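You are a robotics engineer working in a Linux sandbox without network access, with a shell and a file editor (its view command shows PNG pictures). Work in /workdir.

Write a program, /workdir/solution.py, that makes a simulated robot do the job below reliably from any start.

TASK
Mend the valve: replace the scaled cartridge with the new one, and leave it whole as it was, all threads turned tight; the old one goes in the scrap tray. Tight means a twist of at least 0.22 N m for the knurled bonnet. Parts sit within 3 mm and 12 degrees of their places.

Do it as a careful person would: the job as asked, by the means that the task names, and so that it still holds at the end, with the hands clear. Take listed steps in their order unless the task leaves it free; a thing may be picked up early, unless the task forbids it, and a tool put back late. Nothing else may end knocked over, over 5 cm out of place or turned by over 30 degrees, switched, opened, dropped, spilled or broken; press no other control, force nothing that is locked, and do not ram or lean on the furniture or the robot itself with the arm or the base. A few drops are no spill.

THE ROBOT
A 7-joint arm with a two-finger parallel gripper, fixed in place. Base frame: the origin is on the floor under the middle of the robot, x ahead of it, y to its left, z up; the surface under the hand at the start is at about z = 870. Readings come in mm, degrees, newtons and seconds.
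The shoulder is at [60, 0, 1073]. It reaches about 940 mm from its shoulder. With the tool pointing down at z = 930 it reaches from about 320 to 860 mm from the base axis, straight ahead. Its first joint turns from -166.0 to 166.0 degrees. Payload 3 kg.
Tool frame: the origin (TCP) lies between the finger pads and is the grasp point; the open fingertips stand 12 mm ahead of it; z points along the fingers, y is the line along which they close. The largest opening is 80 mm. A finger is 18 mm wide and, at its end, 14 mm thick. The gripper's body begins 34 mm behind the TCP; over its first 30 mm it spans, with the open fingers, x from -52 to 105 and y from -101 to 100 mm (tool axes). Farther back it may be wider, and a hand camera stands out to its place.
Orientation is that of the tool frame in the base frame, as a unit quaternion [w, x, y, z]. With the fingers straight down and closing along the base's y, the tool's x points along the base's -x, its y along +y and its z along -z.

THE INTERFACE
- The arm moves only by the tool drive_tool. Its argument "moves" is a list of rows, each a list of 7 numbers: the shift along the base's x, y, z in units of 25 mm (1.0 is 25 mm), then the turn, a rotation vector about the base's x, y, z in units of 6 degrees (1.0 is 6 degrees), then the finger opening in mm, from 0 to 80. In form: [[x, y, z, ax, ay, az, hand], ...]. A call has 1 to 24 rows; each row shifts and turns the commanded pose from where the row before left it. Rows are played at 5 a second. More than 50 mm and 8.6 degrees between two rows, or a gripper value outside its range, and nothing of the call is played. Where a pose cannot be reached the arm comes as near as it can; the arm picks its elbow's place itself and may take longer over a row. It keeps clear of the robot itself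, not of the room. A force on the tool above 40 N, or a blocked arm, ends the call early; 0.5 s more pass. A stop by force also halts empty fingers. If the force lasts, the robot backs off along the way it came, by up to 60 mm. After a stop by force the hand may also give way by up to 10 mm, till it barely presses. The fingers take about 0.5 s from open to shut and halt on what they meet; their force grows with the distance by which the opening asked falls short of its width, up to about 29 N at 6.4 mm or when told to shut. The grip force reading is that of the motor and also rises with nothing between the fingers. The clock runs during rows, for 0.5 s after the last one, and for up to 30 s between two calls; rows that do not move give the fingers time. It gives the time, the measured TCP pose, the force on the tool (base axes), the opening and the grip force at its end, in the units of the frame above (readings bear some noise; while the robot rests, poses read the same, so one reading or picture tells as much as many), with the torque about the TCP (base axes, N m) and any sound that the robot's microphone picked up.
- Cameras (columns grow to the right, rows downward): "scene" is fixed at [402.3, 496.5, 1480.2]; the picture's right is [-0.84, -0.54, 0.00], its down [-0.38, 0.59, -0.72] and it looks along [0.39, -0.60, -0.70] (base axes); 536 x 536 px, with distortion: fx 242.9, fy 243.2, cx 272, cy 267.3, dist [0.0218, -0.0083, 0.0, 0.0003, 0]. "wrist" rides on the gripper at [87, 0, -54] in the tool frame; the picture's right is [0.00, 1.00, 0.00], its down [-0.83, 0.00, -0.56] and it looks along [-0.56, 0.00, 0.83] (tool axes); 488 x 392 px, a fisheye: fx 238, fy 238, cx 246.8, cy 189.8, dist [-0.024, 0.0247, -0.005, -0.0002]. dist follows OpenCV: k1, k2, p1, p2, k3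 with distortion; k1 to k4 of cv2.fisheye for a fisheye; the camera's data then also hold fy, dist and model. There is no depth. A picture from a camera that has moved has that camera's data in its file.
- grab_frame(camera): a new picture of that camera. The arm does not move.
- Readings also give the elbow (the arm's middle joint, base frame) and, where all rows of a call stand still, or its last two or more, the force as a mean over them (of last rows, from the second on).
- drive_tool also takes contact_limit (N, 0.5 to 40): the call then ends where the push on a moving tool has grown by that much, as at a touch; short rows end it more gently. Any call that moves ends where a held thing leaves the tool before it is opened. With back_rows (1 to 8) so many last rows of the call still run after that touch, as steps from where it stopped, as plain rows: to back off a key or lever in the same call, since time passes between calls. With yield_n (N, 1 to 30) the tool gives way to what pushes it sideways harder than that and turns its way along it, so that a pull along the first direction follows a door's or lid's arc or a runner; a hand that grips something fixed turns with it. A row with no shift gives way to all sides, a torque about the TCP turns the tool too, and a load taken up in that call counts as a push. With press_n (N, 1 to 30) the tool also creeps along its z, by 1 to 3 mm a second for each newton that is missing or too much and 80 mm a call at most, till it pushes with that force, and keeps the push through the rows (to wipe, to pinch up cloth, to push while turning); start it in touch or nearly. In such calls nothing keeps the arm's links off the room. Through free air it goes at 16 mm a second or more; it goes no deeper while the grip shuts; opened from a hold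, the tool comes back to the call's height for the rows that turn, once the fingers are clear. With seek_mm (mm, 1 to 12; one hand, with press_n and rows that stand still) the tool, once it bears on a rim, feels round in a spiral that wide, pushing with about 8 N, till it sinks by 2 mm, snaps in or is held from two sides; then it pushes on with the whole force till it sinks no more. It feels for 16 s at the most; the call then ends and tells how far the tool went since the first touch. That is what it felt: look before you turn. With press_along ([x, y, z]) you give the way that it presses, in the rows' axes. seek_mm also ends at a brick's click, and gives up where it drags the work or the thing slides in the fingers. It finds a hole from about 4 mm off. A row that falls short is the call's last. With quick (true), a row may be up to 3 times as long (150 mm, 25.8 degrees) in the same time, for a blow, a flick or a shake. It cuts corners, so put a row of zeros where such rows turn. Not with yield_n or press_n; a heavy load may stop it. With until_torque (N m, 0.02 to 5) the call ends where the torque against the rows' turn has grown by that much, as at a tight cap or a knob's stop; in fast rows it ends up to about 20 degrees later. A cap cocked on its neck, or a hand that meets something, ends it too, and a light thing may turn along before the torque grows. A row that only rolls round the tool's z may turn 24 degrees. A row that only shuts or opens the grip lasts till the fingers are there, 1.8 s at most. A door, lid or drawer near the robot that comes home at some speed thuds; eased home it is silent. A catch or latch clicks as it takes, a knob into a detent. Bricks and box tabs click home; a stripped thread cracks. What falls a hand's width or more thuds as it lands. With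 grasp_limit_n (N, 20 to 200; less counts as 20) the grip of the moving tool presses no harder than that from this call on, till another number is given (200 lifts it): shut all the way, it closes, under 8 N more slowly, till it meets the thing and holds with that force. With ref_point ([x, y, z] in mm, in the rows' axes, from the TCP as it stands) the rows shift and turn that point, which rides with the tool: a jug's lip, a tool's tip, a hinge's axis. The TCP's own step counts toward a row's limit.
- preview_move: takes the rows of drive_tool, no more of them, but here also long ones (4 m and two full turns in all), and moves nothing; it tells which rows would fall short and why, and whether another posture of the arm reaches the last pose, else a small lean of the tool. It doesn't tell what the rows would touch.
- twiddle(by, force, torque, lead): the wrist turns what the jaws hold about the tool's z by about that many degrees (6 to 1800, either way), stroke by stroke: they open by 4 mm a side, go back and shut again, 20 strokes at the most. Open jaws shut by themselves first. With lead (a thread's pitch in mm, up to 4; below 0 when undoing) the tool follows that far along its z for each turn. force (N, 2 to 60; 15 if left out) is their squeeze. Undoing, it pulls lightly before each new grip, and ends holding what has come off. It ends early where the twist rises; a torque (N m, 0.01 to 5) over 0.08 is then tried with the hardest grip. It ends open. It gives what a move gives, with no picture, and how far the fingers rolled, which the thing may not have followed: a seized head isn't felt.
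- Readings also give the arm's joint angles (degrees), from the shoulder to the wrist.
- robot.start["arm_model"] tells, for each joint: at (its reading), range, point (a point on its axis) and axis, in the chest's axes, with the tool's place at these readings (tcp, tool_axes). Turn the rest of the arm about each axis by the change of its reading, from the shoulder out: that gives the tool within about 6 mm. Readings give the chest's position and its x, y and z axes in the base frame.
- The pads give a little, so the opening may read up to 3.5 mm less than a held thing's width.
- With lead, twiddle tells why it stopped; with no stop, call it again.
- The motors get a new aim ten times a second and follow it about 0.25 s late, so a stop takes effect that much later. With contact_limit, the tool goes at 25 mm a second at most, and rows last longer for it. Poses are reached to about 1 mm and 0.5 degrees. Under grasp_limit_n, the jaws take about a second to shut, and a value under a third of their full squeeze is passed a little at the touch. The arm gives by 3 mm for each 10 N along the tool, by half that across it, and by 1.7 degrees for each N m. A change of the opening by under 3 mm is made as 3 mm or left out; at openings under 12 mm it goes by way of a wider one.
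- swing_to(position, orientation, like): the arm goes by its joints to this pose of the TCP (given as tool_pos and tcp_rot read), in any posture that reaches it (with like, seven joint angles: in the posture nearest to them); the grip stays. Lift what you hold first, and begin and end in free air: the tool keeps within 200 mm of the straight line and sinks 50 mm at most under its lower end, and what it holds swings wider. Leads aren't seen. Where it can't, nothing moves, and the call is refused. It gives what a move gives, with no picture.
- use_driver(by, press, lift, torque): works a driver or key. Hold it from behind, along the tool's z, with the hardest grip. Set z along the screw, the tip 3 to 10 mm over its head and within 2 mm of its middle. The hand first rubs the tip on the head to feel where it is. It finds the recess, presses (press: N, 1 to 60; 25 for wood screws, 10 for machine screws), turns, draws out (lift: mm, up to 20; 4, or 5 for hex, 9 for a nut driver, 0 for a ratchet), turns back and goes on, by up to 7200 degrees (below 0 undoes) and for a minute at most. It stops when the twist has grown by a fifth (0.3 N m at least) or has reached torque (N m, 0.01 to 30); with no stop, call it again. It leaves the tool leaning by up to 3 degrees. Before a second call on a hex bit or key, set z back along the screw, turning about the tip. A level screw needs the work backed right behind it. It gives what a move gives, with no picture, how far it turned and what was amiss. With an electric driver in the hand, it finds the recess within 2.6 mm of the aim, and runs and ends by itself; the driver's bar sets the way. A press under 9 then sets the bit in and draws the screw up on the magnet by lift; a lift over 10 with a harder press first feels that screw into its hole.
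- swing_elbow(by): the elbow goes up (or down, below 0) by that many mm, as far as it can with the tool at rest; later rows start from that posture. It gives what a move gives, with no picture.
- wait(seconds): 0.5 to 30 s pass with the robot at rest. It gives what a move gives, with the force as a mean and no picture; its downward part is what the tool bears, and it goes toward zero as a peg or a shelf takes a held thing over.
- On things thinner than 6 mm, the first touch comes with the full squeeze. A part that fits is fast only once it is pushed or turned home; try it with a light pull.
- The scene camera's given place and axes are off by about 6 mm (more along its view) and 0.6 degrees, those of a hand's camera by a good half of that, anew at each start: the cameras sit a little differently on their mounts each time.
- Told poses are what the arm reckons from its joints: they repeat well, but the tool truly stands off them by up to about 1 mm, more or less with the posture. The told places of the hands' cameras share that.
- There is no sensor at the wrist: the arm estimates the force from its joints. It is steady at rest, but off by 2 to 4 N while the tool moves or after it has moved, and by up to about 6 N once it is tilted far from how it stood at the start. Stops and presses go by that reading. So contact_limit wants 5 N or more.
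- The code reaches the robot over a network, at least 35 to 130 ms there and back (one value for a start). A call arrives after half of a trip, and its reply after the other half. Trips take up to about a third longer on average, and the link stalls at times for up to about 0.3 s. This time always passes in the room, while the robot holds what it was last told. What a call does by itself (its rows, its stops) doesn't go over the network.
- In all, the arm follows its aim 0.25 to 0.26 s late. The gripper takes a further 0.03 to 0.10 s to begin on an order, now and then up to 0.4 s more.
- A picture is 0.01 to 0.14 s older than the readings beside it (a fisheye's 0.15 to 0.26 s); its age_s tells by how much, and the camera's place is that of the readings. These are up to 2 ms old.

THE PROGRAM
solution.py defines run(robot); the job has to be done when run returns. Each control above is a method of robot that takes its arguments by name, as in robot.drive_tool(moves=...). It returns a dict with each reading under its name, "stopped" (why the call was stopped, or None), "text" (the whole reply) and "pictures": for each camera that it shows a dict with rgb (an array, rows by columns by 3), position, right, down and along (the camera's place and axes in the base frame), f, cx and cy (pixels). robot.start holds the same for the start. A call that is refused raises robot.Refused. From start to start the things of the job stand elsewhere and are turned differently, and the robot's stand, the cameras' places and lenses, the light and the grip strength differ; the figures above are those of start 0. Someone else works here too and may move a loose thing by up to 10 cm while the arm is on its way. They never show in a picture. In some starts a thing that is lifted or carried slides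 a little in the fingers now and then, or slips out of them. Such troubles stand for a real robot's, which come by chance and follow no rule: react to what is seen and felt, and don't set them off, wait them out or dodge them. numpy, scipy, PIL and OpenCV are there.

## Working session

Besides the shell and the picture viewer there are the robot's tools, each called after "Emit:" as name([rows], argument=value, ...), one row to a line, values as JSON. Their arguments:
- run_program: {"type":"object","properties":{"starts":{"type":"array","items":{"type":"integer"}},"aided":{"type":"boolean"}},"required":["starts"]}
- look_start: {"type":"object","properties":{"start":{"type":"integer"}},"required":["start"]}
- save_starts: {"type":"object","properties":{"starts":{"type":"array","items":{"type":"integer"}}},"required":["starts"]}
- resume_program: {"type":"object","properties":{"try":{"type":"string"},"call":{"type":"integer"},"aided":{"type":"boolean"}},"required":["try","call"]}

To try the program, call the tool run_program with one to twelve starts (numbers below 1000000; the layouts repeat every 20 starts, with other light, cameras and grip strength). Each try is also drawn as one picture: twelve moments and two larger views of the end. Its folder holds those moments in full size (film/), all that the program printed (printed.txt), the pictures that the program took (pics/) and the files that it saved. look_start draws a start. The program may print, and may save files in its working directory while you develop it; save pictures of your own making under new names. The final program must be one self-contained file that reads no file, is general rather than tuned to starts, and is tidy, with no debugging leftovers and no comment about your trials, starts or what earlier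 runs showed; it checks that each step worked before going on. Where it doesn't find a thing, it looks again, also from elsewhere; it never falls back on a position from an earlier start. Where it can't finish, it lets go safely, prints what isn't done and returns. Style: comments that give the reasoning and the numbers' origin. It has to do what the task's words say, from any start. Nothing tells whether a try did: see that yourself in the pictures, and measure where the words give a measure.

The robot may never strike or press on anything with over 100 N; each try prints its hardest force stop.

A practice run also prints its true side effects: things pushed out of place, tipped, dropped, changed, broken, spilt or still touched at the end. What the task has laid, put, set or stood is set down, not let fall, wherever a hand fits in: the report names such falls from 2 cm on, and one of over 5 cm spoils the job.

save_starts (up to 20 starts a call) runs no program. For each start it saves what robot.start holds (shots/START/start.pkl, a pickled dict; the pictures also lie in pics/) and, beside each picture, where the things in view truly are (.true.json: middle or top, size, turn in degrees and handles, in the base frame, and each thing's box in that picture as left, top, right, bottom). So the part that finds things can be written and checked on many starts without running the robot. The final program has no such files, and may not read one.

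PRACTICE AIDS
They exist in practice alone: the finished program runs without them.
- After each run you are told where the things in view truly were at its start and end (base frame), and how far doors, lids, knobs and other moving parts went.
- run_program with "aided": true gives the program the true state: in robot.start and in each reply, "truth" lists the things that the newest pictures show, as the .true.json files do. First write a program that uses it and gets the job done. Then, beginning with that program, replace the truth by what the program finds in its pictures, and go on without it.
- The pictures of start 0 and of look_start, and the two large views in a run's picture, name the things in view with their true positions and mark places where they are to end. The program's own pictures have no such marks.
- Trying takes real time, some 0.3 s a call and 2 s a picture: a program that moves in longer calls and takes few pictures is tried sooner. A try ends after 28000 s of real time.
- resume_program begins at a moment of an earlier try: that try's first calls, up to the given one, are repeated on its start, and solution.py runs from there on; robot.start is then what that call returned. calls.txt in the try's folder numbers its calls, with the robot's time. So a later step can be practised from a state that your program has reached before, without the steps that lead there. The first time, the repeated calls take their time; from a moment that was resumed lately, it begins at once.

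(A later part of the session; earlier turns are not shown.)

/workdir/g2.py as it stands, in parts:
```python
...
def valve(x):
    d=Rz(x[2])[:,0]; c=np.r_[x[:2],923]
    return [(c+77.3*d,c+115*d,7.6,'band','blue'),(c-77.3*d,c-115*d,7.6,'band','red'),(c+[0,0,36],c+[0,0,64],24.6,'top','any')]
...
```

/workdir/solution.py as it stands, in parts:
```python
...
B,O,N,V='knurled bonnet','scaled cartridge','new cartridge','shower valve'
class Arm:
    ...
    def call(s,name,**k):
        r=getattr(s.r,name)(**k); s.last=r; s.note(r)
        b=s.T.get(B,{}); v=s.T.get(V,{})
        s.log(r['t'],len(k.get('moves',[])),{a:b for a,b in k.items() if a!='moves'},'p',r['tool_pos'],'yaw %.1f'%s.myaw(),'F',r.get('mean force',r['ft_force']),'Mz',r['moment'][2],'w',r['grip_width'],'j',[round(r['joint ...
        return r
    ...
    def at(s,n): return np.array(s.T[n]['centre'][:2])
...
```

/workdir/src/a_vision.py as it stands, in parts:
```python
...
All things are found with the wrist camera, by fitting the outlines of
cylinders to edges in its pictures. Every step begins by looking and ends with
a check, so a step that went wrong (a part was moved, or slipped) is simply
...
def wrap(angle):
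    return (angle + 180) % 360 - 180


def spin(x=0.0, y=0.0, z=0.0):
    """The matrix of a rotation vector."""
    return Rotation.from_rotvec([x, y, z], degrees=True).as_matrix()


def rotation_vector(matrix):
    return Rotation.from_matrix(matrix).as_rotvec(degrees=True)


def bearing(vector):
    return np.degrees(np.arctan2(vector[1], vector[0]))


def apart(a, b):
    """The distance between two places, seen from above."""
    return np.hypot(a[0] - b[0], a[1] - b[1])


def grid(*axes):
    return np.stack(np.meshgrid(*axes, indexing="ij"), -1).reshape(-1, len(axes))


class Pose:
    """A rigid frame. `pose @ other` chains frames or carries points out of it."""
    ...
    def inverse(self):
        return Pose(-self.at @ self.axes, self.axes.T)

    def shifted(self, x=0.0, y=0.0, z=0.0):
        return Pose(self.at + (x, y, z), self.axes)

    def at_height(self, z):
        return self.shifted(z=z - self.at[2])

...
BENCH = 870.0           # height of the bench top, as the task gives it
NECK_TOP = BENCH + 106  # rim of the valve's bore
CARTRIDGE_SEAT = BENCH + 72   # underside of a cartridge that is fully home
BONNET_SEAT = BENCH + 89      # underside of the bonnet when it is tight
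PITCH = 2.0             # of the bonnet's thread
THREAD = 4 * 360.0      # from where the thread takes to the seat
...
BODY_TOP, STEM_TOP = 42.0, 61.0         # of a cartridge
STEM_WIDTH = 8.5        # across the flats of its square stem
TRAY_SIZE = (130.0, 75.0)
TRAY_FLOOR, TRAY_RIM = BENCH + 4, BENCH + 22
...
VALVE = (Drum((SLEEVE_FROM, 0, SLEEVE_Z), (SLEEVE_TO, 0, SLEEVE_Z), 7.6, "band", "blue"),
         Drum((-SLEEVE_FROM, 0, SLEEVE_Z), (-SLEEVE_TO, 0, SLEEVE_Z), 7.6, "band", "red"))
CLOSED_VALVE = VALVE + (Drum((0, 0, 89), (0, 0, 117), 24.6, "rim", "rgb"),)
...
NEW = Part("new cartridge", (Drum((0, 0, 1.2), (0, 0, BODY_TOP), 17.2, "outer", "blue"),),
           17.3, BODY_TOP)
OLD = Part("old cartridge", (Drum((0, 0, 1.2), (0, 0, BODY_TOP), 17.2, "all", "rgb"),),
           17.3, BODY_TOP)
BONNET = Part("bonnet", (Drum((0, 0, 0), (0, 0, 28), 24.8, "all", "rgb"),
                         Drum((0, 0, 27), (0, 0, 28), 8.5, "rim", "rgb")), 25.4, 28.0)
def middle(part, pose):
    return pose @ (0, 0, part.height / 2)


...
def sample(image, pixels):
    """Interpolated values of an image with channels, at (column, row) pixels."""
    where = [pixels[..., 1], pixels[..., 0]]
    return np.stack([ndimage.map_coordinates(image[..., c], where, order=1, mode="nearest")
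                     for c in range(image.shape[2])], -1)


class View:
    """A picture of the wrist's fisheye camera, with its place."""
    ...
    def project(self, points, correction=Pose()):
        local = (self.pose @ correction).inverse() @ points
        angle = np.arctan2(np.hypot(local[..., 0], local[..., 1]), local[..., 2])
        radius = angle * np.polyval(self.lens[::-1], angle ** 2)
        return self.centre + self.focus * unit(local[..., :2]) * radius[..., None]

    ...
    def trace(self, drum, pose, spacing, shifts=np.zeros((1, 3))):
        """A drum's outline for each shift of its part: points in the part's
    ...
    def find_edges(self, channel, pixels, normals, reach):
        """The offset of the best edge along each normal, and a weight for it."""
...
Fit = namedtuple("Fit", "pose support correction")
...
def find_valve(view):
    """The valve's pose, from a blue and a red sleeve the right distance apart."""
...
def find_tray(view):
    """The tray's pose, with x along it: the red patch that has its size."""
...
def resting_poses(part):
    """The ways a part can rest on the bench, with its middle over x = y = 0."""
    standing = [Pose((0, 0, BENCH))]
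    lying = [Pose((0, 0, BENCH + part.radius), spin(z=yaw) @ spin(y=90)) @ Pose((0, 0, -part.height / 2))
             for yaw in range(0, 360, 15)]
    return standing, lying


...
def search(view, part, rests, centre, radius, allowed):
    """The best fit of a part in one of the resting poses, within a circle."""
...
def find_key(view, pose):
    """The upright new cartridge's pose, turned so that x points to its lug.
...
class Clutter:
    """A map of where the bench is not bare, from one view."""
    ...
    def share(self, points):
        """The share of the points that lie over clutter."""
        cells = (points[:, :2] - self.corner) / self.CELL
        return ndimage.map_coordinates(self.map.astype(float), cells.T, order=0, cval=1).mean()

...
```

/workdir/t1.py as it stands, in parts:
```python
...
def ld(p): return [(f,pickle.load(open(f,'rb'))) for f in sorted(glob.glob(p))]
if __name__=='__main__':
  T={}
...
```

```bash
cd /workdir && cat > src/b_arm.py <<'EOF'


# --------------------------------------------------------------------- arm

class Mishap(Exception):
    """A step did not work out and has to be begun again."""


DOWN = np.diag([-1.0, 1.0, -1.0])   # the tool's axes, pointing down at heading 0
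SWING = 135.0   # the hand turns this far to either side of its easy heading


def hand(at, heading, tilt=0.0):
    """A tool pose: pointing down, turned about the vertical by `heading`, and
    tilted about the line of the jaws (above 0 lifts the camera's side)."""
    return Pose(at, spin(z=heading) @ DOWN @ spin(y=tilt))


def easy_heading(at):
    """The heading at which the last joint stands in the middle of its range."""
    return bearing(at) + 45


def heading_of(tool):
    """A tool pose's heading, counted the way round that the last joint allows."""
    easy = easy_heading(tool.at)
    return easy + wrap(bearing(tool.axes[:, 1]) - 90 - easy)


def strain(tool):
    return abs(heading_of(tool) - easy_heading(tool.at))


def hand_points(opening):
    """Points on the hand in the tool frame, from the sizes in the task."""
    body = grid(np.linspace(-52, 52, 7), np.linspace(-101, 101, 15), [-34, -64, -94])
    camera = grid([70, 88, 105], [-25, 0, 25], [-34, -64])
    fingers = [(x, side * (opening / 2 + out), z) for x in (-9, 9) for side in (-1, 1)
               for out, z in ((0, 12), (14, 12), (26, -20))]
    return np.vstack([body, camera, fingers])


class Arm:
    """Turns poses into rows for drive_tool, and watches the grip."""

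    def __init__(self, robot):
        self.robot = robot
        self.reading = robot.start
        self.opening = 80.0
        self.gripped = None     # width of what the jaws hold

    @property
    def pose(self):
        w, x, y, z = self.reading["tcp_rot"]
        return Pose(self.reading["tool_pos"], Rotation.from_quat([x, y, z, w]).as_matrix())

    def play(self, steps, **stops):
        """Play steps (shift, rotation vector). False if one of `stops` ended them."""
        rows = [[float(v) for v in (*np.divide(step[:3], 25), *np.divide(step[3:], 6), self.opening)]
                for step in steps]
        for first in range(0, len(rows), 24):
            self.reading = self.robot.drive_tool(moves=rows[first:first + 24], **stops)
            if self.gripped and self.reading["grip_width"] < self.gripped - 4:
                self.gripped = None
                raise Mishap("the part slipped out of the fingers")
            if self.reading["stopped"]:
                if not stops:
                    raise Mishap(self.reading["stopped"])
                return False
        return True

    def goto(self, target, step=45.0, **stops):
        """Go straight to a tool pose, by at most `step` mm and 8 degrees a row."""
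        start = self.pose
        ends = np.array([[heading_of(p), *rotation_vector(hand(p.at, heading_of(p)).axes.T @ p.axes)]
                         for p in (start, target)])
        count = int(max(np.linalg.norm(target.at - start.at) / step, np.linalg.norm(ends[1] - ends[0]) / 8)) + 1
        axes = [spin(z=heading) @ DOWN @ spin(*lean) for heading, *lean in np.linspace(*ends, count + 1)]
        steps = [(*(target.at - start.at) / count, *rotation_vector(b @ a.T)) for a, b in zip(axes, axes[1:])]
        # The arm lags its aim, and the pictures lag the arm: end on a still row.
        return self.play(steps + [np.zeros(6)], **stops)

    def settle(self, target, point=(0, 0, 0)):
        """Go to a pose, then take up the friction's error at a point of the tool."""
        self.goto(target, step=20)
        for _ in range(2):
            error = target @ point - self.pose @ point
            if np.linalg.norm(error[:2]) < 0.35:
                break
            self.play([(*error, 0, 0, 0), np.zeros(6)])

    def feel_down(self, height, step=1.5):
        """Sink to a height of the TCP, or until something bears the tool.

        The force reading is noisy, so a touch counts only if a second push
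        gains no ground.
        """
        for _ in range(6):
            before = self.pose.at[2]
            count = int(abs(before - height) / step) + 1
            if self.play([(0, 0, (height - before) / count, 0, 0, 0)] * count, contact_limit=6):
                break
            if before - self.pose.at[2] < 0.7:
                break

    def rise(self, by, step=10.0, rest=0):
        """Shift the aim up (or down). Against something fixed, that is a push."""
        count = int(abs(by) / step) + 1
        self.play([(0, 0, by / count, 0, 0, 0)] * count + [np.zeros(6)] * rest)

    def roll(self, by, step=23.9, **stops):
        """Turn about the vertical through the TCP; returns how far it went."""
        before = heading_of(self.pose)
        count = int(abs(by) / step - 1e-6) + 1
        self.play([(0, 0, 0, 0, 0, by / count)] * count, **stops)
        return heading_of(self.pose) - before

    def open(self, opening):
        self.gripped = None
        self.opening = opening
        self.play([np.zeros(6)] * 2)

    def grip(self, width):
        """Shut the jaws on something of a known width."""
        self.opening = 0.0
        self.play([np.zeros(6)] * 2)
        if abs(self.reading["grip_width"] - width) > 3.6:    # the pads give by up to 3.5 mm
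            raise Mishap("the jaws did not close on the part")
        self.gripped = self.reading["grip_width"]

    def load(self):
        """The upward force on the tool, as a mean over some still rows."""
        self.play([np.zeros(6)] * 3)
        return self.reading["mean force"][2]
EOF
cat > src/c_job.py <<'EOF'


# --------------------------------------------------------------------- job

LOOK_HEIGHT = BENCH + 190   # the fingertips clear even a cartridge stuck on the rim
# Tool places and headings from which the camera takes in the whole work area.
SURVEYS = (((520, 120), 0), ((500, 330), 20), ((500, -120), -10), ((560, 220), 90), ((440, 100), 0))
SURVEY_HEIGHT = BENCH + 350
STEM_GRIP = 55.5        # TCP over a cartridge's foot: the fingertips 1.5 mm over its shoulder
BONNET_GRIP = 19.0      # TCP over the bonnet's foot: the fingertips stay off the valve's body
BONNET_WIDTH = 2 * BONNET.radius
BONNET_OPENING = 66.0
STROKE = 215.0          # of the wrist, well inside its range
# The valve stands loose on the bench and spins at about 0.35 N m. Aiming the
# gripping hand this much lower presses it down with some 12 N, which holds it.
PRESS = 4.5
# 0.22 N m is asked for. The wrist reads the twist to about 0.1 N m.
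TIGHT = 0.36

Grasp = namedtuple("Grasp", "tool opening width")
Held = namedtuple("Held", "part grip")      # `grip`: the part's pose in the tool frame


class Job:
    def __init__(self, robot):
        self.robot = robot
        self.arm = Arm(robot)
        self.mount = Pose()     # where the camera truly sits, in its told frame
        self.valve = None
        self.valve_top = CARTRIDGE_SEAT + STEM_TOP
        self.tray = None
        self.clutter = None
        self.seen = {}          # part -> its last known pose off the valve
        self.held = None
        self.unscrewed = 0.0    # the bonnet's angle from its seat

    # ---- getting about

    def obstacles(self, but=None):
        """The known things as upright columns: rows of x, y, radius and top."""
        columns = [(*self.valve.at[:2], 26, self.valve_top)]
        for x, y, radius, top in ([(x, 0, 17, 70) for x in range(-110, 111, 20)]       # pipes
                                  + [(0, y, 16, 70) for y in (-34, 34)]                # side plugs
                                  + [(x, y, 15, 25) for x in range(-105, 106, 15) for y in (-25, 25)]):  # block
            columns.append((*(self.valve @ (x, y, 0))[:2], radius, BENCH + top))
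        if self.tray:
            for x, y in grid(np.linspace(-1, 1, 21), np.linspace(-1, 1, 13)):
                if max(abs(x), abs(y)) == 1:
                    rim = self.tray @ (x * (TRAY_SIZE[0] / 2 - 3), y * (TRAY_SIZE[1] / 2 - 3), 0)
                    columns.append((*rim[:2], 4, TRAY_RIM))
        for part, pose in self.seen.items():
            if part is not but:
                top = middle(part, pose)[2] + (26 if part is BONNET else 40)
                columns.append((*middle(part, pose)[:2], part.radius + 10 * (pose.lean > 45), top))
        return np.array(columns)

    def awkwardness(self, tool, opening, but=None):
        """A cost for a tool pose; infinite if the hand does not fit in there."""
        points = tool @ hand_points(opening)
        x, y, radius, top = self.obstacles(but).T
        beside = np.hypot(points[:, :1] - x, points[:, 1:2] - y) - radius
        gap = np.maximum(beside, points[:, 2:] - top).min()
        # Poses are good to about 2 mm. Beyond 840 mm the arm is stretched out.
        if gap < 3 or points[:, 2].min() < BENCH + 1.5 or strain(tool) > SWING or apart(tool.at, (0, 0)) > 840:
            return np.inf
        # Things that are known only as clutter are better not reached over.
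        return (180 - tool.lean) + max(0, 15 - gap) + 15 * self.clutter.share(points) + strain(tool) / 30

    def travel(self, tool):
        """Go to a tool pose by a way that clears everything on the bench."""
        height = LOOK_HEIGHT
        if self.held:   # a part is carried no higher than it has to be
            foot = (self.arm.pose @ self.held.grip).at[2]
            height = self.valve_top + 10 + max(self.arm.pose.at[2] - foot, 15)
        step = 25 if self.held else 45
        if self.arm.pose.at[2] < height - 3:
            self.arm.goto(self.arm.pose.at_height(height), step)
        self.arm.goto(tool.at_height(max(height, tool.at[2])), step)
        if tool.at[2] < height:
            self.arm.goto(tool, step)

    # ---- looking

    def picture(self):
        return self.robot.grab_frame(camera="wrist")["pictures"]["wrist"]

    def look(self):
        return View(self.picture(), self.mount)

    def look_at(self, place, headings, height=LOOK_HEIGHT):
        """A view from almost straight above a place, at the handiest heading."""
        tools = [hand((*place[:2], height), heading) @ Pose((-40, 0, 0)) for heading in headings]
        now = heading_of(self.arm.pose)
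        self.travel(min(tools, key=lambda tool: self.awkwardness(tool, 0) + abs(heading_of(tool) - now) / 30))
        return self.look()

    def surveys(self):
        """Wide views from one place after another."""
        for place, heading in SURVEYS:
            if self.arm.pose.at[2] < SURVEY_HEIGHT - 30:
                self.arm.goto(self.arm.pose.at_height(SURVEY_HEIGHT - 30))
            self.arm.goto(hand((*place, SURVEY_HEIGHT), heading))
            yield self.look()

    def survey_for(self, finder, name):
        for view in self.surveys():
            found = finder(view)
            if found:
                return found
        raise Mishap(f"the {name} was not found")

    def get_bearings(self):
        """Find the valve, and find on it how the camera sits on its mount."""
        self.valve = self.survey_for(find_valve, "valve")
        # An offset of the camera turns with the hand and the valve does not, so
        # views at several headings tell the two apart. A high one adds depth.
        easy = easy_heading(self.valve.at)
        high = hand(self.valve.at_height(SURVEY_HEIGHT).at, easy - 45) @ Pose((30, 0, 0))
        pictures = []
        for tool in [high] + [hand(self.valve.at_height(LOOK_HEIGHT).at, easy + turn) for turn in (-45, 35, 115)]:
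            self.travel(tool)
            pictures.append(self.picture())
        found = fit(CLOSED_VALVE, self.valve, [View(p, self.mount) for p in pictures], (8, 8, 0, 0, 0, 3),
                    reaches=(12, 9, 6, 4, 2, 2), mount_spread=(3, 3, 3, 0.4, 0.4, 0.4))
        if found.support < 0.55:
            raise Mishap("the valve does not show clearly")
        self.valve, self.mount = found.pose, self.mount @ found.correction
        wide = View(pictures[0], self.mount)
        self.clutter = Clutter(wide, self.valve.at)
        self.tray = find_tray(wide) or self.survey_for(find_tray, "tray")
        self.seen[NEW] = self.spot(NEW, wide, self.valve.at, 400) or self.locate(NEW)

    def look_at_valve(self):
        """Measure the valve afresh, from across its pipes; returns the view."""
        for _ in range(3):
            before = self.valve
            view = self.look_at(before.at, (before.yaw - 90, before.yaw + 90))
            self.valve = find_valve(view) or self.survey_for(find_valve, "valve")
            if apart(self.valve.at, before.at) < 10 and apart(self.arm.pose.at, self.valve.at) < 60:
                return view
        raise Mishap("the valve does not show clearly")

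    def check_valve(self, view):
        """Make sure the valve is where it was, from a view that may show only one pipe."""
        found = fit(VALVE, self.valve, [view], (1, 1, 0, 0, 0, 0.2))
        if found.support < 0.3:
            raise Mishap("the valve has moved")
        self.valve = found.pose

    def on_valve(self, part, view):
        """The part's pose if it sits in or on the valve, else None."""
        lowest, highest = (BONNET_SEAT, BONNET_SEAT + 22) if part is BONNET else (CARTRIDGE_SEAT, NECK_TOP + 2)
        # Only its top is sure to show.
        rims = [drum._replace(edges="rim") for drum in part.drums]
        fits = [fit(rims, self.valve.at_height(z), [view], (1.5, 1.5, 3, 0, 0, 0), reaches=(3, 2))
                for z in np.arange(lowest, highest, 4)]
        found = max(fits, key=lambda one: one.support)
        if found.support < 0.5 or apart(found.pose.at, self.valve.at) > 5 or found.pose.at[2] < lowest - 4:
            return None
        if part is not BONNET:
            # An empty bore has such a rim too, but is dark brass inside.
            face = found.pose @ [(12 * np.cos(a), 12 * np.sin(a), BODY_TOP) for a in np.arange(0, 6.2, 0.2)]
            red, _, blue = np.median(sample(view.rgb, view.project(face)), 0)
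            if not (blue > 1.3 * red if part is NEW else 0.6 * red < blue < 1.3 * red and red > 50):
                return None
        return found.pose

    def spot(self, part, view, centre, radius):
        """The part's pose on the bench or in the tray, if this view shows it."""
        others = [middle(other, pose) for other, pose in self.seen.items() if other is not part]

        def allowed(places):
            away = apart(places.T, self.valve.at) > 45
            for other in others:
                away &= apart(places.T, other) > 25
            return away

        best = None
        for rests in resting_poses(part):
            found = search(view, part, rests, centre, radius, allowed)
            if found and found.support > (best.support if best else 0.6):
                best = found
            if best and best.support > 0.75:
                break
        return best and best.pose

    def locate(self, part):
        """Find a loose part: where it was last, then in ever other views. Its
        pose is taken only from a view from straight above it."""
        def leads():
            if part in self.seen:
                yield self.seen.pop(part)
            for view in self.surveys():
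                yield self.spot(part, view, self.valve.at, 400)

        for pose in leads():
            for _ in range(3):
                if not pose:
                    break
                place = middle(part, pose)
                view = self.look_at(place, range(0, 360, 15))
                pose = self.spot(part, view, place, 25)
                if pose:
                    self.seen[part] = pose
                    return pose
                pose = self.spot(part, view, place, 150)
        raise Mishap(f"the {part.name} was not found")

    def locate_tray(self):
        """Measure the tray afresh, with its length across the picture."""
        for _ in range(3):
            before = self.tray
            view = self.look_at(before.at, (before.yaw - 90, before.yaw + 90), self.carrying_height())
            self.tray = find_tray(view) or self.survey_for(find_tray, "tray")
            if apart(self.tray.at, before.at) < 25:
                return view
        raise Mishap("the tray does not show clearly")

    def carrying_height(self):
        return self.valve_top + 10 + STEM_GRIP if self.held else LOOK_HEIGHT

    def check_grip(self, view):
        """Measure how the held part sits in the jaws: it may have slid or swung
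        in the plane of the pads."""
        part, grip = self.held
        tool = self.arm.pose
        fits = []
        for x, z, tilt in [(0, 0, 0), *grid([-4, 0, 4], [0, 5], [-10, 0, 10])]:
            guess = tool @ Pose((x, 0, z), spin(y=tilt)) @ grip
            fits.append(fit(part.drums, guess, [view], (3, 0.5, 3, 0.5, 4, 0), tool, (6, 4, 2, 2)))
            if fits[0].support > 0.6:
                break
        found = max(fits, key=lambda one: one.support)
        if found.support > 0.4:
            self.held = Held(part, tool.inverse() @ found.pose)

    # ---- handling

    def grasps(self, part, pose, by_stem):
        """Ways to take an upright part; `by_stem` if its square stem's turn is known."""
        for tilt in (0, 10, -10, 18, -18, 26, -26):
            # Tilted, a corner of each fingertip dips by half the finger's width.
            dip = 9 * np.sin(np.radians(abs(tilt)))
            if by_stem:
                for turn in (0, 90, 180, 270):
                    yield Grasp(hand(pose @ (0, 0, STEM_GRIP + dip), pose.yaw + turn, tilt), 30, STEM_WIDTH)
            else:
                height = BONNET_GRIP if part is BONNET else BODY_TOP - 6
                for heading in range(0, 360, 15):
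                    yield Grasp(hand(pose @ (0, 0, height), heading, tilt), 2 * part.radius + 16, 2 * part.radius)

    def handiest(self, part, grasps, further=lambda grasp: 0):
        costs = [(self.awkwardness(g.tool, g.opening, part) + further(g), g) for g in grasps]
        cost, grasp = min(costs, key=lambda pair: pair[0])
        if np.isinf(cost):
            raise Mishap(f"there is no room for the hand at the {part.name}")
        return grasp

    def close_on(self, part, pose, grasp):
        """From just over a part, sink round it and shut the jaws."""
        self.arm.settle(grasp.tool.at_height(pose.at[2] + (46 if part is BONNET else 78)))
        self.arm.feel_down(grasp.tool.at[2], step=4)
        if self.arm.pose.at[2] > grasp.tool.at[2] + 2.5:
            raise Mishap(f"the fingers met something at the {part.name}")
        self.arm.grip(grasp.width)
        self.held = Held(part, self.arm.pose.inverse() @ pose)

    def pick(self, part, pose, grasp):
        """Take a part from the bench, after a last look in case it was moved."""
        self.arm.open(grasp.opening)
        self.travel(grasp.tool.shifted(z=55))
        found = fit(part.drums, pose, [self.look()], (3, 3, 0.5, 0, 0, 0), reaches=(7, 4, 2))
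        if found.support < 0.5:
            raise Mishap(f"the {part.name} has moved")
        self.close_on(part, found.pose, grasp._replace(tool=grasp.tool.shifted(*found.pose.at - pose.at)))
        del self.seen[part]

    def held_pose(self):
        return self.arm.pose @ self.held.grip

    def tool_for(self, pose):
        """The tool pose that puts the held part at a pose."""
        return pose @ self.held.grip.inverse()

    def placings(self, at):
        """Tool poses that stand the held part at a place, the handiest first."""
        now = heading_of(self.arm.pose)
        tools = [self.tool_for(Pose(at, spin(z=yaw))) for yaw in range(0, 360, 15)]
        costs = [self.awkwardness(tool, self.arm.gripped + 16, self.held.part) + abs(heading_of(tool) - now) / 30
                 for tool in tools]
        return [tools[k] for k in np.argsort(costs) if np.isfinite(costs[k])]

    def let_go(self):
        self.arm.open(self.arm.gripped + (16 if self.arm.gripped > 20 else 22))
        self.held = None
        self.arm.goto(self.arm.pose.at_height(LOOK_HEIGHT), step=25)

    def set_down(self, tool):
        """Stand the held part down and let go, unless it lands on something else."""
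        self.travel(tool.shifted(z=18))
        self.arm.feel_down(tool.at[2] - 10, step=2)
        if abs(self.arm.pose.at[2] - tool.at[2] - 3) > 11:
            raise Mishap(f"the {self.held.part.name} found no level footing")
        self.seen[self.held.part] = self.held_pose().at_height((tool @ self.held.grip).at[2])
        self.let_go()

    def park(self):
        """Stand the held part on bare bench, close to the valve."""
        places = self.clutter.places.reshape(-1, 3)
        room = self.clutter.room().ravel()
        for x, y, radius, _ in self.obstacles(self.held.part):
            room = np.minimum(room, apart(places.T, (x, y)) - radius)
        reach = apart(places.T, (0, 0))
        merit = np.minimum(room, 80) - 0.2 * apart(places.T, self.valve.at) - np.maximum(reach - 740, 0)
        merit[(room < 35) | (reach < 380) | (reach > 800)] = -np.inf
        while np.isfinite(merit.max()):
            place = places[np.argmax(merit)]
            merit[apart(places.T, place) < 15] = -np.inf
            for tool in self.placings(place)[:1]:
                # Once tried, a place is not offered again.
                self.clutter.map[apart(places.T, place).reshape(self.clutter.map.shape) < 5] = True
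                return self.set_down(tool)
        raise Mishap(f"there is no room to put the {self.held.part.name} down")

    def feed(self, goal, entry, trials):
        """Lower the held part on to the valve until it stands at `goal`.

        `entry` is the height at which its foot could first touch. If it is
        held up on the way, it is lifted and offered again, moved by the next
        of `trials` (x, y and turn).
        """
        for x, y, turn in trials:
            target = goal.shifted(x, y) @ Pose(axes=spin(z=turn))
            self.arm.settle(self.tool_for(target.at_height(entry + 4)), self.held.grip.at)
            self.arm.feel_down(self.tool_for(target).at[2] - 7)
            if self.held_pose().at[2] < goal.at[2] + 3.5:
                return
            self.arm.rise(entry + 4 - self.held_pose().at[2], rest=1)
            view = self.look()
            self.check_grip(view)
        raise Mishap(f"the {self.held.part.name} does not go on to the valve")

    def bring_over_valve(self, yaw):
        """Carry the held part over the valve, and measure both in one picture,
        so that the camera's and the arm's errors drop out."""
        self.travel(self.tool_for(Pose(self.valve.at, spin(z=yaw)).at_height(self.valve_top + 10)))
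        view = self.look()
        self.check_valve(view)
        self.check_grip(view)

    # ---- the bonnet's thread

    def regrip(self, heading):
        """Take the bonnet anew at a heading, at the height its thread has brought it to."""
        self.arm.open(BONNET_OPENING)
        self.arm.roll(heading - heading_of(self.arm.pose))
        self.arm.rise(self.bonnet_pose().at[2] + BONNET_GRIP - self.arm.pose.at[2])
        self.arm.grip(BONNET_WIDTH)

    def bonnet_pose(self):
        return self.valve.at_height(BONNET_SEAT + PITCH * np.clip(self.unscrewed, 0, THREAD) / 360)

    def take_bonnet_on_valve(self, heading):
        pose = self.bonnet_pose()
        grasp = Grasp(hand(pose @ (0, 0, BONNET_GRIP), heading), BONNET_OPENING, BONNET_WIDTH)
        self.arm.open(grasp.opening)
        self.travel(grasp.tool.at_height(LOOK_HEIGHT))
        self.close_on(BONNET, pose, grasp)
        self.held = None    # it is gripped, but the valve still bears it

    def unscrew(self):
        """Turn the bonnet off, stroke by stroke; ends holding it."""
        first = easy_heading(self.valve.at) - STROKE / 2
        self.take_bonnet_on_valve(first)
        if self.unscrewed < 40:
            # The twist is gone after some 15 degrees. A little more without
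            # pressing shows whether the valve now stays behind.
            self.arm.rise(-PRESS)
            self.arm.roll(24, step=2)
            self.arm.rise(PRESS)
            self.arm.roll(16, step=4)
            self.check_valve(self.look())
            self.unscrewed = 40
        # The last stroke runs well past the thread's end, so that the bonnet
        # is never let go while it is only just free.
        for _ in range(14):
            self.regrip(first)
            left = max(THREAD + 105 - self.unscrewed, 120)
            last = left <= STROKE
            if last:
                unloaded = self.arm.load()
                self.arm.rise(1.5)
            self.unscrewed += self.arm.roll(left / np.ceil(left / STROKE))
            if last:
                # The bonnet weighs 1.5 N and the valve over 13 N.
                self.arm.rise(4, step=2)
                if self.arm.load() > unloaded - 6:
                    self.held = Held(BONNET, self.arm.pose.inverse() @ self.bonnet_pose().at_height(
                        self.arm.pose.at[2] - BONNET_GRIP))
                    return
                self.arm.rise(-5.5, step=2)
        raise Mishap("the bonnet does not come off")

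    def twist_step(self, by):
        """Turn the closing way by a small step, and read the twist against it."""
        self.arm.roll(-by)
        return self.arm.reading["moment"][2]

    def screw_down(self):
        """Run the gripped bonnet down its thread and tighten it."""
        first = easy_heading(self.valve.at) + STROKE / 2
        # Fast strokes stop 70 degrees short of the seat: met at speed, it
        # would spin the valve.
        while self.unscrewed > 75:
            left = self.unscrewed - 70
            stroke = left / np.ceil(left / STROKE)
            self.regrip(first)
            self.arm.rise(-PITCH * stroke / 360)
            self.unscrewed += self.arm.roll(-stroke, until_torque=0.3)
        # The joints' friction is in the reading, so its zero is taken with
        # the same small steps in free air.
        self.arm.open(BONNET_OPENING)
        self.arm.roll(first - heading_of(self.arm.pose))
        zero = np.mean([self.twist_step(2) for _ in range(8)])
        self.regrip(heading_of(self.arm.pose))
        self.arm.rise(-PRESS)
        twists = []
        for _ in range(48):
            twists.append(self.twist_step(2) - zero)
        self.unscrewed = 0
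        self.arm.rise(PRESS)
        self.let_go()

    # ---- the steps of the job

    def take_off_bonnet(self):
        view = self.look_at_valve()
        if self.unscrewed < THREAD or self.on_valve(BONNET, view):
            self.unscrew()
            self.arm.rise(self.valve_top + 10 - self.held_pose().at[2])
            self.park()
        else:
            self.locate(BONNET)

    def in_tray(self, pose):
        x, y, _ = self.tray.inverse() @ middle(OLD, pose)
        return abs(x) < TRAY_SIZE[0] / 2 - 12 and abs(y) < TRAY_SIZE[1] / 2 - 12

    def scrap_old_cartridge(self):
        pose = None if self.valve_top == NECK_TOP and OLD in self.seen and False else self.on_valve(OLD, self.look_at_valve())
        if pose:
            pose = self.valve.at_height(CARTRIDGE_SEAT if pose.at[2] < CARTRIDGE_SEAT + 5 else pose.at[2])
            self.valve_top = NECK_TOP
            grasp = self.handiest(OLD, [g for g in self.grasps(OLD, pose, by_stem=True) if g.tool.lean > 179],
                                  lambda g: abs(heading_of(g.tool) - heading_of(self.arm.pose)) / 10)
            self.arm.open(grasp.opening)
            self.travel(grasp.tool.at_height(LOOK_HEIGHT))
            self.close_on(OLD, pose, grasp)
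            self.arm.rise(NECK_TOP + 10 - pose.at[2])
        else:
            pose = self.locate(OLD)
            self.pick(OLD, pose, self.handiest(OLD, self.grasps(OLD, pose, by_stem=False)))
        self.locate_tray()
        self.set_down(self.placings(self.tray.at)[0])
        self.check_scrap()

    def check_scrap(self):
        pose = self.spot(OLD, self.locate_tray(), self.tray.at, 60)
        if not (pose and self.in_tray(pose)):
            raise Mishap("the old cartridge is not in the tray")
        self.seen[OLD] = pose

    def fit_new_cartridge(self):
        pose = self.locate(NEW)
        keyed = find_key(self.look(), pose)
        if not keyed:
            raise Mishap("the new cartridge's mark does not show")

        def at_valve(grasp):
            return self.awkwardness(self.valve.at_height(LOOK_HEIGHT) @ keyed.inverse() @ grasp.tool, 30)

        self.pick(NEW, keyed, self.handiest(NEW, self.grasps(NEW, keyed, by_stem=True), at_valve))
        self.bring_over_valve(self.valve.yaw)
        self.feed(self.valve.at_height(CARTRIDGE_SEAT), NECK_TOP,
                  [(0, 0, 0), (0, 0, 0), (1.2, 0, 0), (-1.2, 0, 0), (0, 1.2, 0), (0, -1.2, 0), (0, 0, 5), (0, 0, -5)])
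        self.valve_top = CARTRIDGE_SEAT + STEM_TOP
        self.let_go()
        pose = self.on_valve(NEW, self.look_at_valve())
        if not pose or pose.at[2] > CARTRIDGE_SEAT + 4:
            raise Mishap("the new cartridge is not home")

    def put_on_bonnet(self):
        pose = self.locate(BONNET)
        self.pick(BONNET, pose, self.handiest(BONNET, self.grasps(BONNET, pose, by_stem=False)))
        self.arm.rise(40, rest=1)
        self.check_grip(self.look())
        yaw = self.held_pose().yaw + easy_heading(self.valve.at) + 45 - heading_of(self.arm.pose)
        self.bring_over_valve(yaw)
        self.unscrewed = THREAD
        goal = Pose(self.bonnet_pose().at, spin(z=yaw))
        self.feed(goal, self.valve_top, [(0, 0, 0), (0, 0, 0), (1.5, 0, 0), (-1.5, 0, 0), (0, 1.5, 0), (0, -1.5, 0)])
        # A first part of a turn before letting go makes the thread take.
        self.arm.goto(self.tool_for(self.held_pose().shifted(z=-1) @ Pose(axes=spin(z=-45))))
        self.unscrewed -= 45
        self.arm.open(BONNET_OPENING)
        self.held = None
        self.arm.settle(hand(self.bonnet_pose() @ (0, 0, BONNET_GRIP), heading_of(self.arm.pose)))
        self.screw_down()
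        pose = self.on_valve(BONNET, self.look_at_valve())
        if not pose or pose.at[2] > BONNET_SEAT + 2:
            raise Mishap("the bonnet is not down")

    def recover(self):
        if self.held:
            self.park()
        else:
            self.arm.open(80 if self.arm.opening > 40 or self.arm.reading["grip_width"] > 20 else 30)
            self.arm.goto(self.arm.pose.at_height(max(LOOK_HEIGHT, self.arm.pose.at[2])), step=25)


def run(robot):
    job = Job(robot)
    for step in (job.get_bearings, job.take_off_bonnet, job.scrap_old_cartridge, job.fit_new_cartridge, job.put_on_bonnet):
        for attempt in range(3):
            try:
                step()
                break
            except Mishap as mishap:
                print(step.__name__, mishap)
                job.recover()
        else:
            return
EOF
cat > src/z_dev.py <<'EOF'


# ---- development harness (not part of the final program)
import pickle, sys, traceback
_run = run
_log = None
def LOG(*a):
    print(*a, file=_log); _log.flush()
def _f(x):
    if isinstance(x, Fit): return f'Fit({_f(x.pose)} sup {x.support:.2f})'
    if isinstance(x, Pose): return f'<{np.round(x.at,1).tolist()} yaw {x.yaw:.1f} lean {x.lean:.1f}>'
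    if isinstance(x, Part): return x.name
    if isinstance(x, Grasp): return 'Grasp'+_f(x.tool)+f' h {heading_of(x.tool):.0f}'
    if isinstance(x, (float, np.floating)): return f'{x:.2f}'
    if isinstance(x, (int, str, bool, type(None))): return str(x)
    return '.'
class Proxy:
    def __init__(s, r):
        s.r = r; s.start = r.start; s.Refused = r.Refused; s.T = {}; s.n = 0; s.last = r.start; s.job = None; s.calls = 0
    def __getattr__(s, name):
        def call(**k):
            r = getattr(s.r, name)(**k); s.calls += 1
            for x in r.get('truth', []): s.T[x['name']] = x
            tr = ' '.join(f"{n[0].upper()}{[int(v) for v in s.T[n]['centre']]}{s.T[n]['yaw']:.0f}/{s.T[n]['tilt']}".replace(' ', '') for n in ('knurled bonnet', 'scaled cartridge', 'new cartridge') if n in s.T)
            if 'shower valve' in s.T: tr += f" V{[int(v) for v in s.T['shower valve']['centre']]}{s.T['shower valve']['yaw']:.0f}".replace(', ', ',')
            if name == 'grab_frame':
                s.n += 1; j = s.job
                pickle.dump(dict(pic=r['pictures']['wrist'], truth=dict(s.T), mount=(j.mount.at, j.mount.axes), tool=(j.arm.pose.at, j.arm.pose.axes), valve=j.valve and (j.valve.at, j.valve.axes), held=j.held and (j.held.part.name, j.held.grip.at, j.held.grip.axes), who=sys._getframe(3).f_code.co_name), open(f'{s.n:02d}.pkl', 'wb'))
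                LOG(f'#{s.calls} PIC {s.n}', tr)
            elif 'tool_pos' in r:
                s.last = r; w, x, y, z = r['tcp_rot']; P = Pose(r['tool_pos'], Rotation.from_quat([x, y, z, w]).as_matrix())
                LOG(f"#{s.calls} t{r['t']} {len(k.get('moves', []))}r", ','.join(a[:5] for a in k if a != 'moves'), r['tool_pos'], f'h{heading_of(P):.1f} l{180-P.lean:.1f} F', r['ft_force'], 'Mz', r['moment'][2], 'w', r['grip_width'], tr, (r['stopped'] or '')[:70])
            return r
        return call
def _wrap(cls, name):
    f = getattr(cls, name)
    def g(self, *a, **k):
        LOG('>>', name, *map(_f, a))
        try: r = f(self, *a, **k)
        except Mishap as m: LOG('!!', name, m); raise
        extra = ''
        if name in ('check_grip', 'close_on') and self.held: extra = 'grip ' + _f(self.held.grip) + str(np.round(self.held.grip.axes[:, 2], 3)) + ' part ' + _f(self.held_pose())
        if name in ('check_valve', 'look_at_valve', 'get_bearings'): extra = 'valve ' + _f(self.valve)
        if name == 'get_bearings': extra += ' mount ' + str(np.round(self.mount.at, 1))
        if name == 'locate_tray': extra = _f(self.tray)
        LOG('<<', name, _f(r), extra); return r
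    setattr(cls, name, g)
for _n in ('get_bearings look_at_valve check_valve on_valve spot locate locate_tray check_grip handiest close_on pick set_down park feed unscrew screw_down tighten take_off_bonnet scrap_old_cartridge fit_new_cartridge put_on_bonnet recover stand_up turn_over').split():
    if hasattr(Job, _n): _wrap(Job, _n)
_fit = fit
def fit(*a, **k):
    r = _fit(*a, **k)
    who = sys._getframe(1).f_code.co_name
    if who in ('check_grip', 'check_valve', 'pick', 'get_bearings'): LOG('     fit', who, _f(r))
    return r
_init = Job.__init__
def _init2(self, robot):
    _init(self, robot); robot.job = self
Job.__init__ = _init2
def run(robot):
    global _log
    _log = open('log.txt', 'w')
    _run(Proxy(robot))
EOF
cat > mk.sh <<'EOF'
#!/bin/sh
cd /workdir
if [ "$1" = final ]; then cat src/a_vision.py src/b_arm.py src/c_job.py > solution.py; else cat src/a_vision.py src/b_arm.py src/c_job.py src/z_dev.py > solution.py; fi
python3 -c "import solution"
EOF
chmod +x mk.sh; ./mk.sh
cat > t2.py <<'EOF'
import sys,pickle,glob,time
import solution as S
from solution import *
S._log=open('/dev/null','w')
def ld(p): return [(f,pickle.load(open(f,'rb'))) for f in sorted(glob.glob(p))]
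M=pickle.load(open('mounts.pkl','rb'))
class R: start=None
for run_ in sorted(glob.glob('runs/012_*')):
    m=M[run_]; mount=Pose(m[:3],spin(*m[3:]).T); j=Job(R()); j.mount=mount
    for f,d in ld(run_+'/*.pkl'):
        tag=f.split('_')[-1][:-4]; v=View(d['pic'],mount); T=d['truth']; tv=T['shower valve']
        j.valve=Pose((*tv['centre'][:2],870),spin(z=tv['yaw']-90))
        j.arm.reading=dict(tool_pos=d['p'],tcp_rot=np.roll(Rotation.from_matrix(d['R']).as_quat(),1))
        if tag in('cal90','open','nin','end','seated','n0'):
            j.valve=S._fit(VALVE,j.valve,[v],(3,3,0,0,0,2)).pose
            print(f[5:],'on valve',[S._f(j.on_valve(p,v)) for p in (BONNET,OLD,NEW)])
        if tag in('bheld','bheld2','nheld','oheld'):
            part={'b':BONNET,'n':NEW,'o':OLD}[tag[0]]; t=T[{'b':'knurled bonnet','n':'new cartridge','o':'scaled cartridge'}[tag[0]]]
            g=Pose((0,0,18 if part is BONNET else 55.5),DOWN); j.held=Held(part,g); S._log=sys.stdout if 0 else S._log
            r=S._fit(part.drums,j.arm.pose@g,[v],(3,.5,3,.5,4,0),j.arm.pose,(6,4,2,2))
            j.check_grip(v); p=j.held_pose()
            print(f[5:],'held',round(r.support,2),np.round(j.held.grip.at,1),'lean',round(p.lean,1),t['tilt'],'err',np.round(p@(0,0,14 if part is BONNET else 30.5)-t['centre'],1)); j.held=None
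EOF
python3 t2.py
```

```text
012_start1/04_cal90.pkl on valve ['<[605.6, 174.8, 958.1] yaw -180.0 lean 0.0>', 'None', 'None']
012_start1/07_bheld.pkl held 0.28 [ 1.5 -0.2 24.3] lean 0.4 1 err [ 0.6 -1.4  0.1]
012_start1/08_open.pkl on valve ['None', '<[602.2, 175.8, 941.7] yaw 74.0 lean 0.0>', 'None']
012_start1/09_oheld.pkl held 0.68 [-0.   1.  55.2] lean 1.4 0 err [ 0.3 -1.1  1.8]
012_start1/12_n0.pkl on valve ['None', 'None', 'None']
012_start1/14_nheld.pkl held 0.4 [ 1.7 -0.2 52.5] lean 0.3 0 err [-1.3  1.   2.3]
012_start1/15_nin.pkl on valve ['None', 'None', 'None']
012_start2/04_cal90.pkl on valve ['<[606.5, 225.5, 957.8] yaw 180.0 lean 0.0>', 'None', 'None']
012_start2/07_bheld.pkl held 0.51 [ 0.9  0.4 16.2] lean 0.3 1 err [ 0.4 -2.1 -0.2]
012_start2/08_open.pkl on valve ['None', '<[604.5, 225.1, 941.9] yaw 180.0 lean 0.0>', 'None']
012_start2/09_oheld.pkl held 0.58 [-2.3  0.4 54.7] lean 1.3 0 err [ 2.2 -0.5  0.4]
012_start2/12_n0.pkl on valve ['None', 'None', 'None']
012_start3/04_cal90.pkl on valve ['<[605.1, 225.5, 957.7] yaw -179.8 lean 0.0>', 'None', 'None']
012_start3/07_bheld.pkl held 0.33 [ 1.2 -0.1 23.9] lean 0.5 1 err [-0.   0.2 -0.4]
012_start3/08_open.pkl on valve ['None', '<[596.2, 221.3, 941.6] yaw 8.0 lean 0.0>', 'None']
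012_start3/09_oheld.pkl held 0.61 [ 2.2  0.7 52.3] lean 1.8 0 err [ 1.7 -0.1  3. ]
012_start3/12_n0.pkl on valve ['None', 'None', 'None']
012_start3/14_nheld.pkl held 0.49 [ 1.4  0.4 52.7] lean 2.1 0 err [ 0.  -0.8  2.3]
012_start3/15_nin.pkl on valve ['None', 'None', 'None']
012_start3/17_bheld2.pkl held 0.57 [ 0.8  0.4 17.7] lean 0.6 1 err [ 0.2 -0.6 -0.1]
012_start3/18_seated.pkl on valve ['None', 'None', 'None']
012_start3/19_end.pkl on valve ['<[630.2, 202.8, 958.8] yaw 81.4 lean 0.0>', 'None', 'None']
012_start4/04_cal90.pkl on valve ['<[655.9, 224.8, 958.9] yaw 179.9 lean 0.0>', 'None', 'None']
012_start4/07_bheld.pkl held 0.6 [ 0.9 -0.2 16. ] lean 1.0 1 err [ 1.2 -1.5  0.7]
012_start4/08_open.pkl on valve ['None', '<[654.3, 225.4, 942.0] yaw 179.9 lean 0.0>', 'None']
012_start4/09_oheld.pkl held 0.63 [-1.1 -0.1 54.6] lean 1.7 0 err [ 0.4 -0.6  2. ]
012_start4/12_n0.pkl on valve ['None', 'None', 'None']
012_start5/04_cal90.pkl on valve ['<[604.6, 224.7, 958.1] yaw -179.9 lean 0.0>', 'None', 'None']
012_start5/07_bheld.pkl held 0.58 [ 0.2  0.4 19.6] lean 0.5 0 err [-0.6 -1.5  0.4]
012_start5/08_open.pkl on valve ['None', '<[601.2, 219.6, 941.6] yaw 1.9 lean 0.0>', 'None']
012_start5/09_oheld.pkl held 0.61 [-0.8  1.1 50.7] lean 8.3 1 err [ 0.3 -1.5  5.1]
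012_start5/12_n0.pkl on valve ['None', 'None', 'None']
012_start5/14_nheld.pkl held 0.33 [-0.4 -0.5 63.9] lean 3.4 0 err [-1.3  0.6 -1.5]
012_start5/15_nin.pkl on valve ['None', 'None', 'None']
012_start5/17_bheld2.pkl held 0.55 [ 1.8  0.9 19.6] lean 0.8 0 err [-1.  -1.9 -0.5]
012_start5/18_seated.pkl on valve ['None', 'None', 'None']
012_start5/19_end.pkl on valve ['None', 'None', 'None']
012_start6/04_cal90.pkl on valve ['<[705.2, 225.1, 958.0] yaw 180.0 lean 0.0>', 'None', 'None']
012_start6/07_bheld.pkl held 0.32 [ 2.8 -0.1 24.5] lean 0.4 1 err [ 0.2 -1.   0.2]
012_start6/08_open.pkl on valve ['None', '<[704.9, 227.1, 940.8] yaw -137.8 lean 0.0>', 'None']
012_start6/09_oheld.pkl held 0.55 [-0.9  0.3 55.4] lean 1.4 0 err [ 0.4 -0.2  1.3]
012_start6/12_n0.pkl on valve ['None', 'None', 'None']
012_start6/14_nheld.pkl held 0.51 [ 1.4 -0.2 53.7] lean 2.2 0 err [1.5 0.  1.5]
012_start6/15_nin.pkl on valve ['None', 'None', 'None']
012_start6/17_bheld2.pkl held 0.56 [ 2.3  0.  17.1] lean 1.0 0 err [-0.2 -0.8 -0.3]
012_start6/18_seated.pkl on valve ['<[702.4, 224.8, 958.8] yaw -159.1 lean 0.0>', 'None', 'None']
012_start6/19_end.pkl on valve ['<[701.9, 225.8, 957.5] yaw -158.6 lean 0.0>', 'None', 'None']
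012_start7/04_cal90.pkl on valve ['<[605.3, 175.3, 958.3] yaw 179.8 lean 0.0>', 'None', 'None']
012_start7/07_bheld.pkl held 0.2 [ 7.7 -0.2 18.6] lean 0.9 1 err [ 0.4 -0.6  0.9]
012_start7/08_open.pkl on valve ['None', '<[603.9, 174.0, 940.3] yaw 107.9 lean 0.0>', 'None']
012_start7/09_oheld.pkl held 0.67 [ 0.6  0.9 54.3] lean 1.5 0 err [0.8 0.7 1.5]
012_start7/12_n0.pkl on valve ['None', 'None', 'None']
012_start7/14_nheld.pkl held 0.51 [-1.2  0.4 53.9] lean 0.3 0 err [0.3 0.2 1.6]
012_start7/15_nin.pkl on valve ['None', 'None', '<[603.8, 175.1, 942.9] yaw 107.8 lean 0.0>']
012_start8/04_cal90.pkl on valve ['<[604.8, 75.6, 958.7] yaw 180.0 lean 0.0>', 'None', 'None']
012_start8/07_bheld.pkl held 0.53 [ 2.7  0.6 19. ] lean 0.5 0 err [-0.1 -1.4  0.5]
012_start8/08_open.pkl on valve ['None', '<[599.8, 77.2, 941.6] yaw -156.6 lean 0.0>', 'None']
012_start8/09_oheld.pkl held 0.58 [-0.2  0.3 54.7] lean 1.1 0 err [0.3 0.8 1. ]
012_start8/12_n0.pkl on valve ['None', 'None', 'None']
012_start8/14_nheld.pkl held 0.45 [ 0.  -0.9 54.2] lean 4.2 1 err [1.1 2.1 0.9]
012_start8/15_nin.pkl on valve ['None', 'None', 'None']
012_start8/17_bheld2.pkl held 0.56 [ 1.5  0.3 17.7] lean 0.7 0 err [-0.4 -0.2  0.3]
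012_start8/18_seated.pkl on valve ['<[597.0, 77.6, 958.6] yaw -167.8 lean 0.0>', 'None', 'None']
012_start8/19_end.pkl on valve ['<[596.8, 77.7, 958.1] yaw -167.8 lean 0.0>', 'None', 'None']
```

```bash
cd /workdir && cat > t3.py <<'EOF'
import sys,pickle,glob,time
import solution as S
from solution import *
S._log=open('/dev/null','w')
M=pickle.load(open('mounts.pkl','rb'))
class R: start=None
def draw(v,drums,pose,k=3,box=(150,150,340,350),txt=''):
    im=cv2.resize(v.rgb.astype(np.uint8),None,fx=k,fy=k,interpolation=cv2.INTER_CUBIC)
    for d in drums:
        _,px,n,sh=v.trace(d,pose,3.); px,n=px[sh],n[sh]; o,w=v.find_edges(d.channel,px,n,2)
        for p,oo,ww in zip(px,o,w): cv2.circle(im,tuple(np.int32(p*k+(k-1)/2+.5)),2,(0,int(100+155*ww),0) if ww and abs(oo)<.9 else (255,0,255),-1)
    im=im[box[1]*k:box[3]*k,box[0]*k:box[2]*k].copy(); cv2.putText(im,txt,(4,16),0,.55,(255,255,0),1); return im
def sheet(ims,nc,f='a.png'):
    ims=ims+[ims[0]*0]*(-len(ims)%nc); cv2.imwrite(f,np.vstack([np.hstack(ims[i:i+nc]) for i in range(0,len(ims),nc)])[...,::-1])
if __name__=='__main__':
  ims=[]
  for f in ['1/14_nheld','3/14_nheld','5/14_nheld','8/14_nheld','2/07_bheld','3/17_bheld2','6/17_bheld2','4/09_oheld']:
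    f='runs/012_start'+f+'.pkl'; d=pickle.load(open(f,'rb')); m=M[f[:15]]; mount=Pose(m[:3],spin(*m[3:]).T); j=Job(R()); tag=f.split('_')[-1]
    j.arm.reading=dict(tool_pos=d['p'],tcp_rot=np.roll(Rotation.from_matrix(d['R']).as_quat(),1),grip_width=d['w']); v=View(d['pic'],mount)
    part={'b':BONNET,'n':NEW,'o':OLD}[tag[0]]; j.held=Held(part,Pose((0,0,18 if part is BONNET else 55.5),DOWN)); j.check_grip(v)
    im=draw(v,part.drums,j.held_pose(),k=3,box=(165,150,325,345),txt=f[9:]); 
    for p in v.project(j.arm.pose@hand_points(d['w'])[-12:]): cv2.circle(im,tuple(np.int32((p-(165,150))*3)),3,(255,255,0),-1)
    ims.append(im)
  sheet(ims,4)
EOF
python3 t3.py
```

```text
(no output)
```

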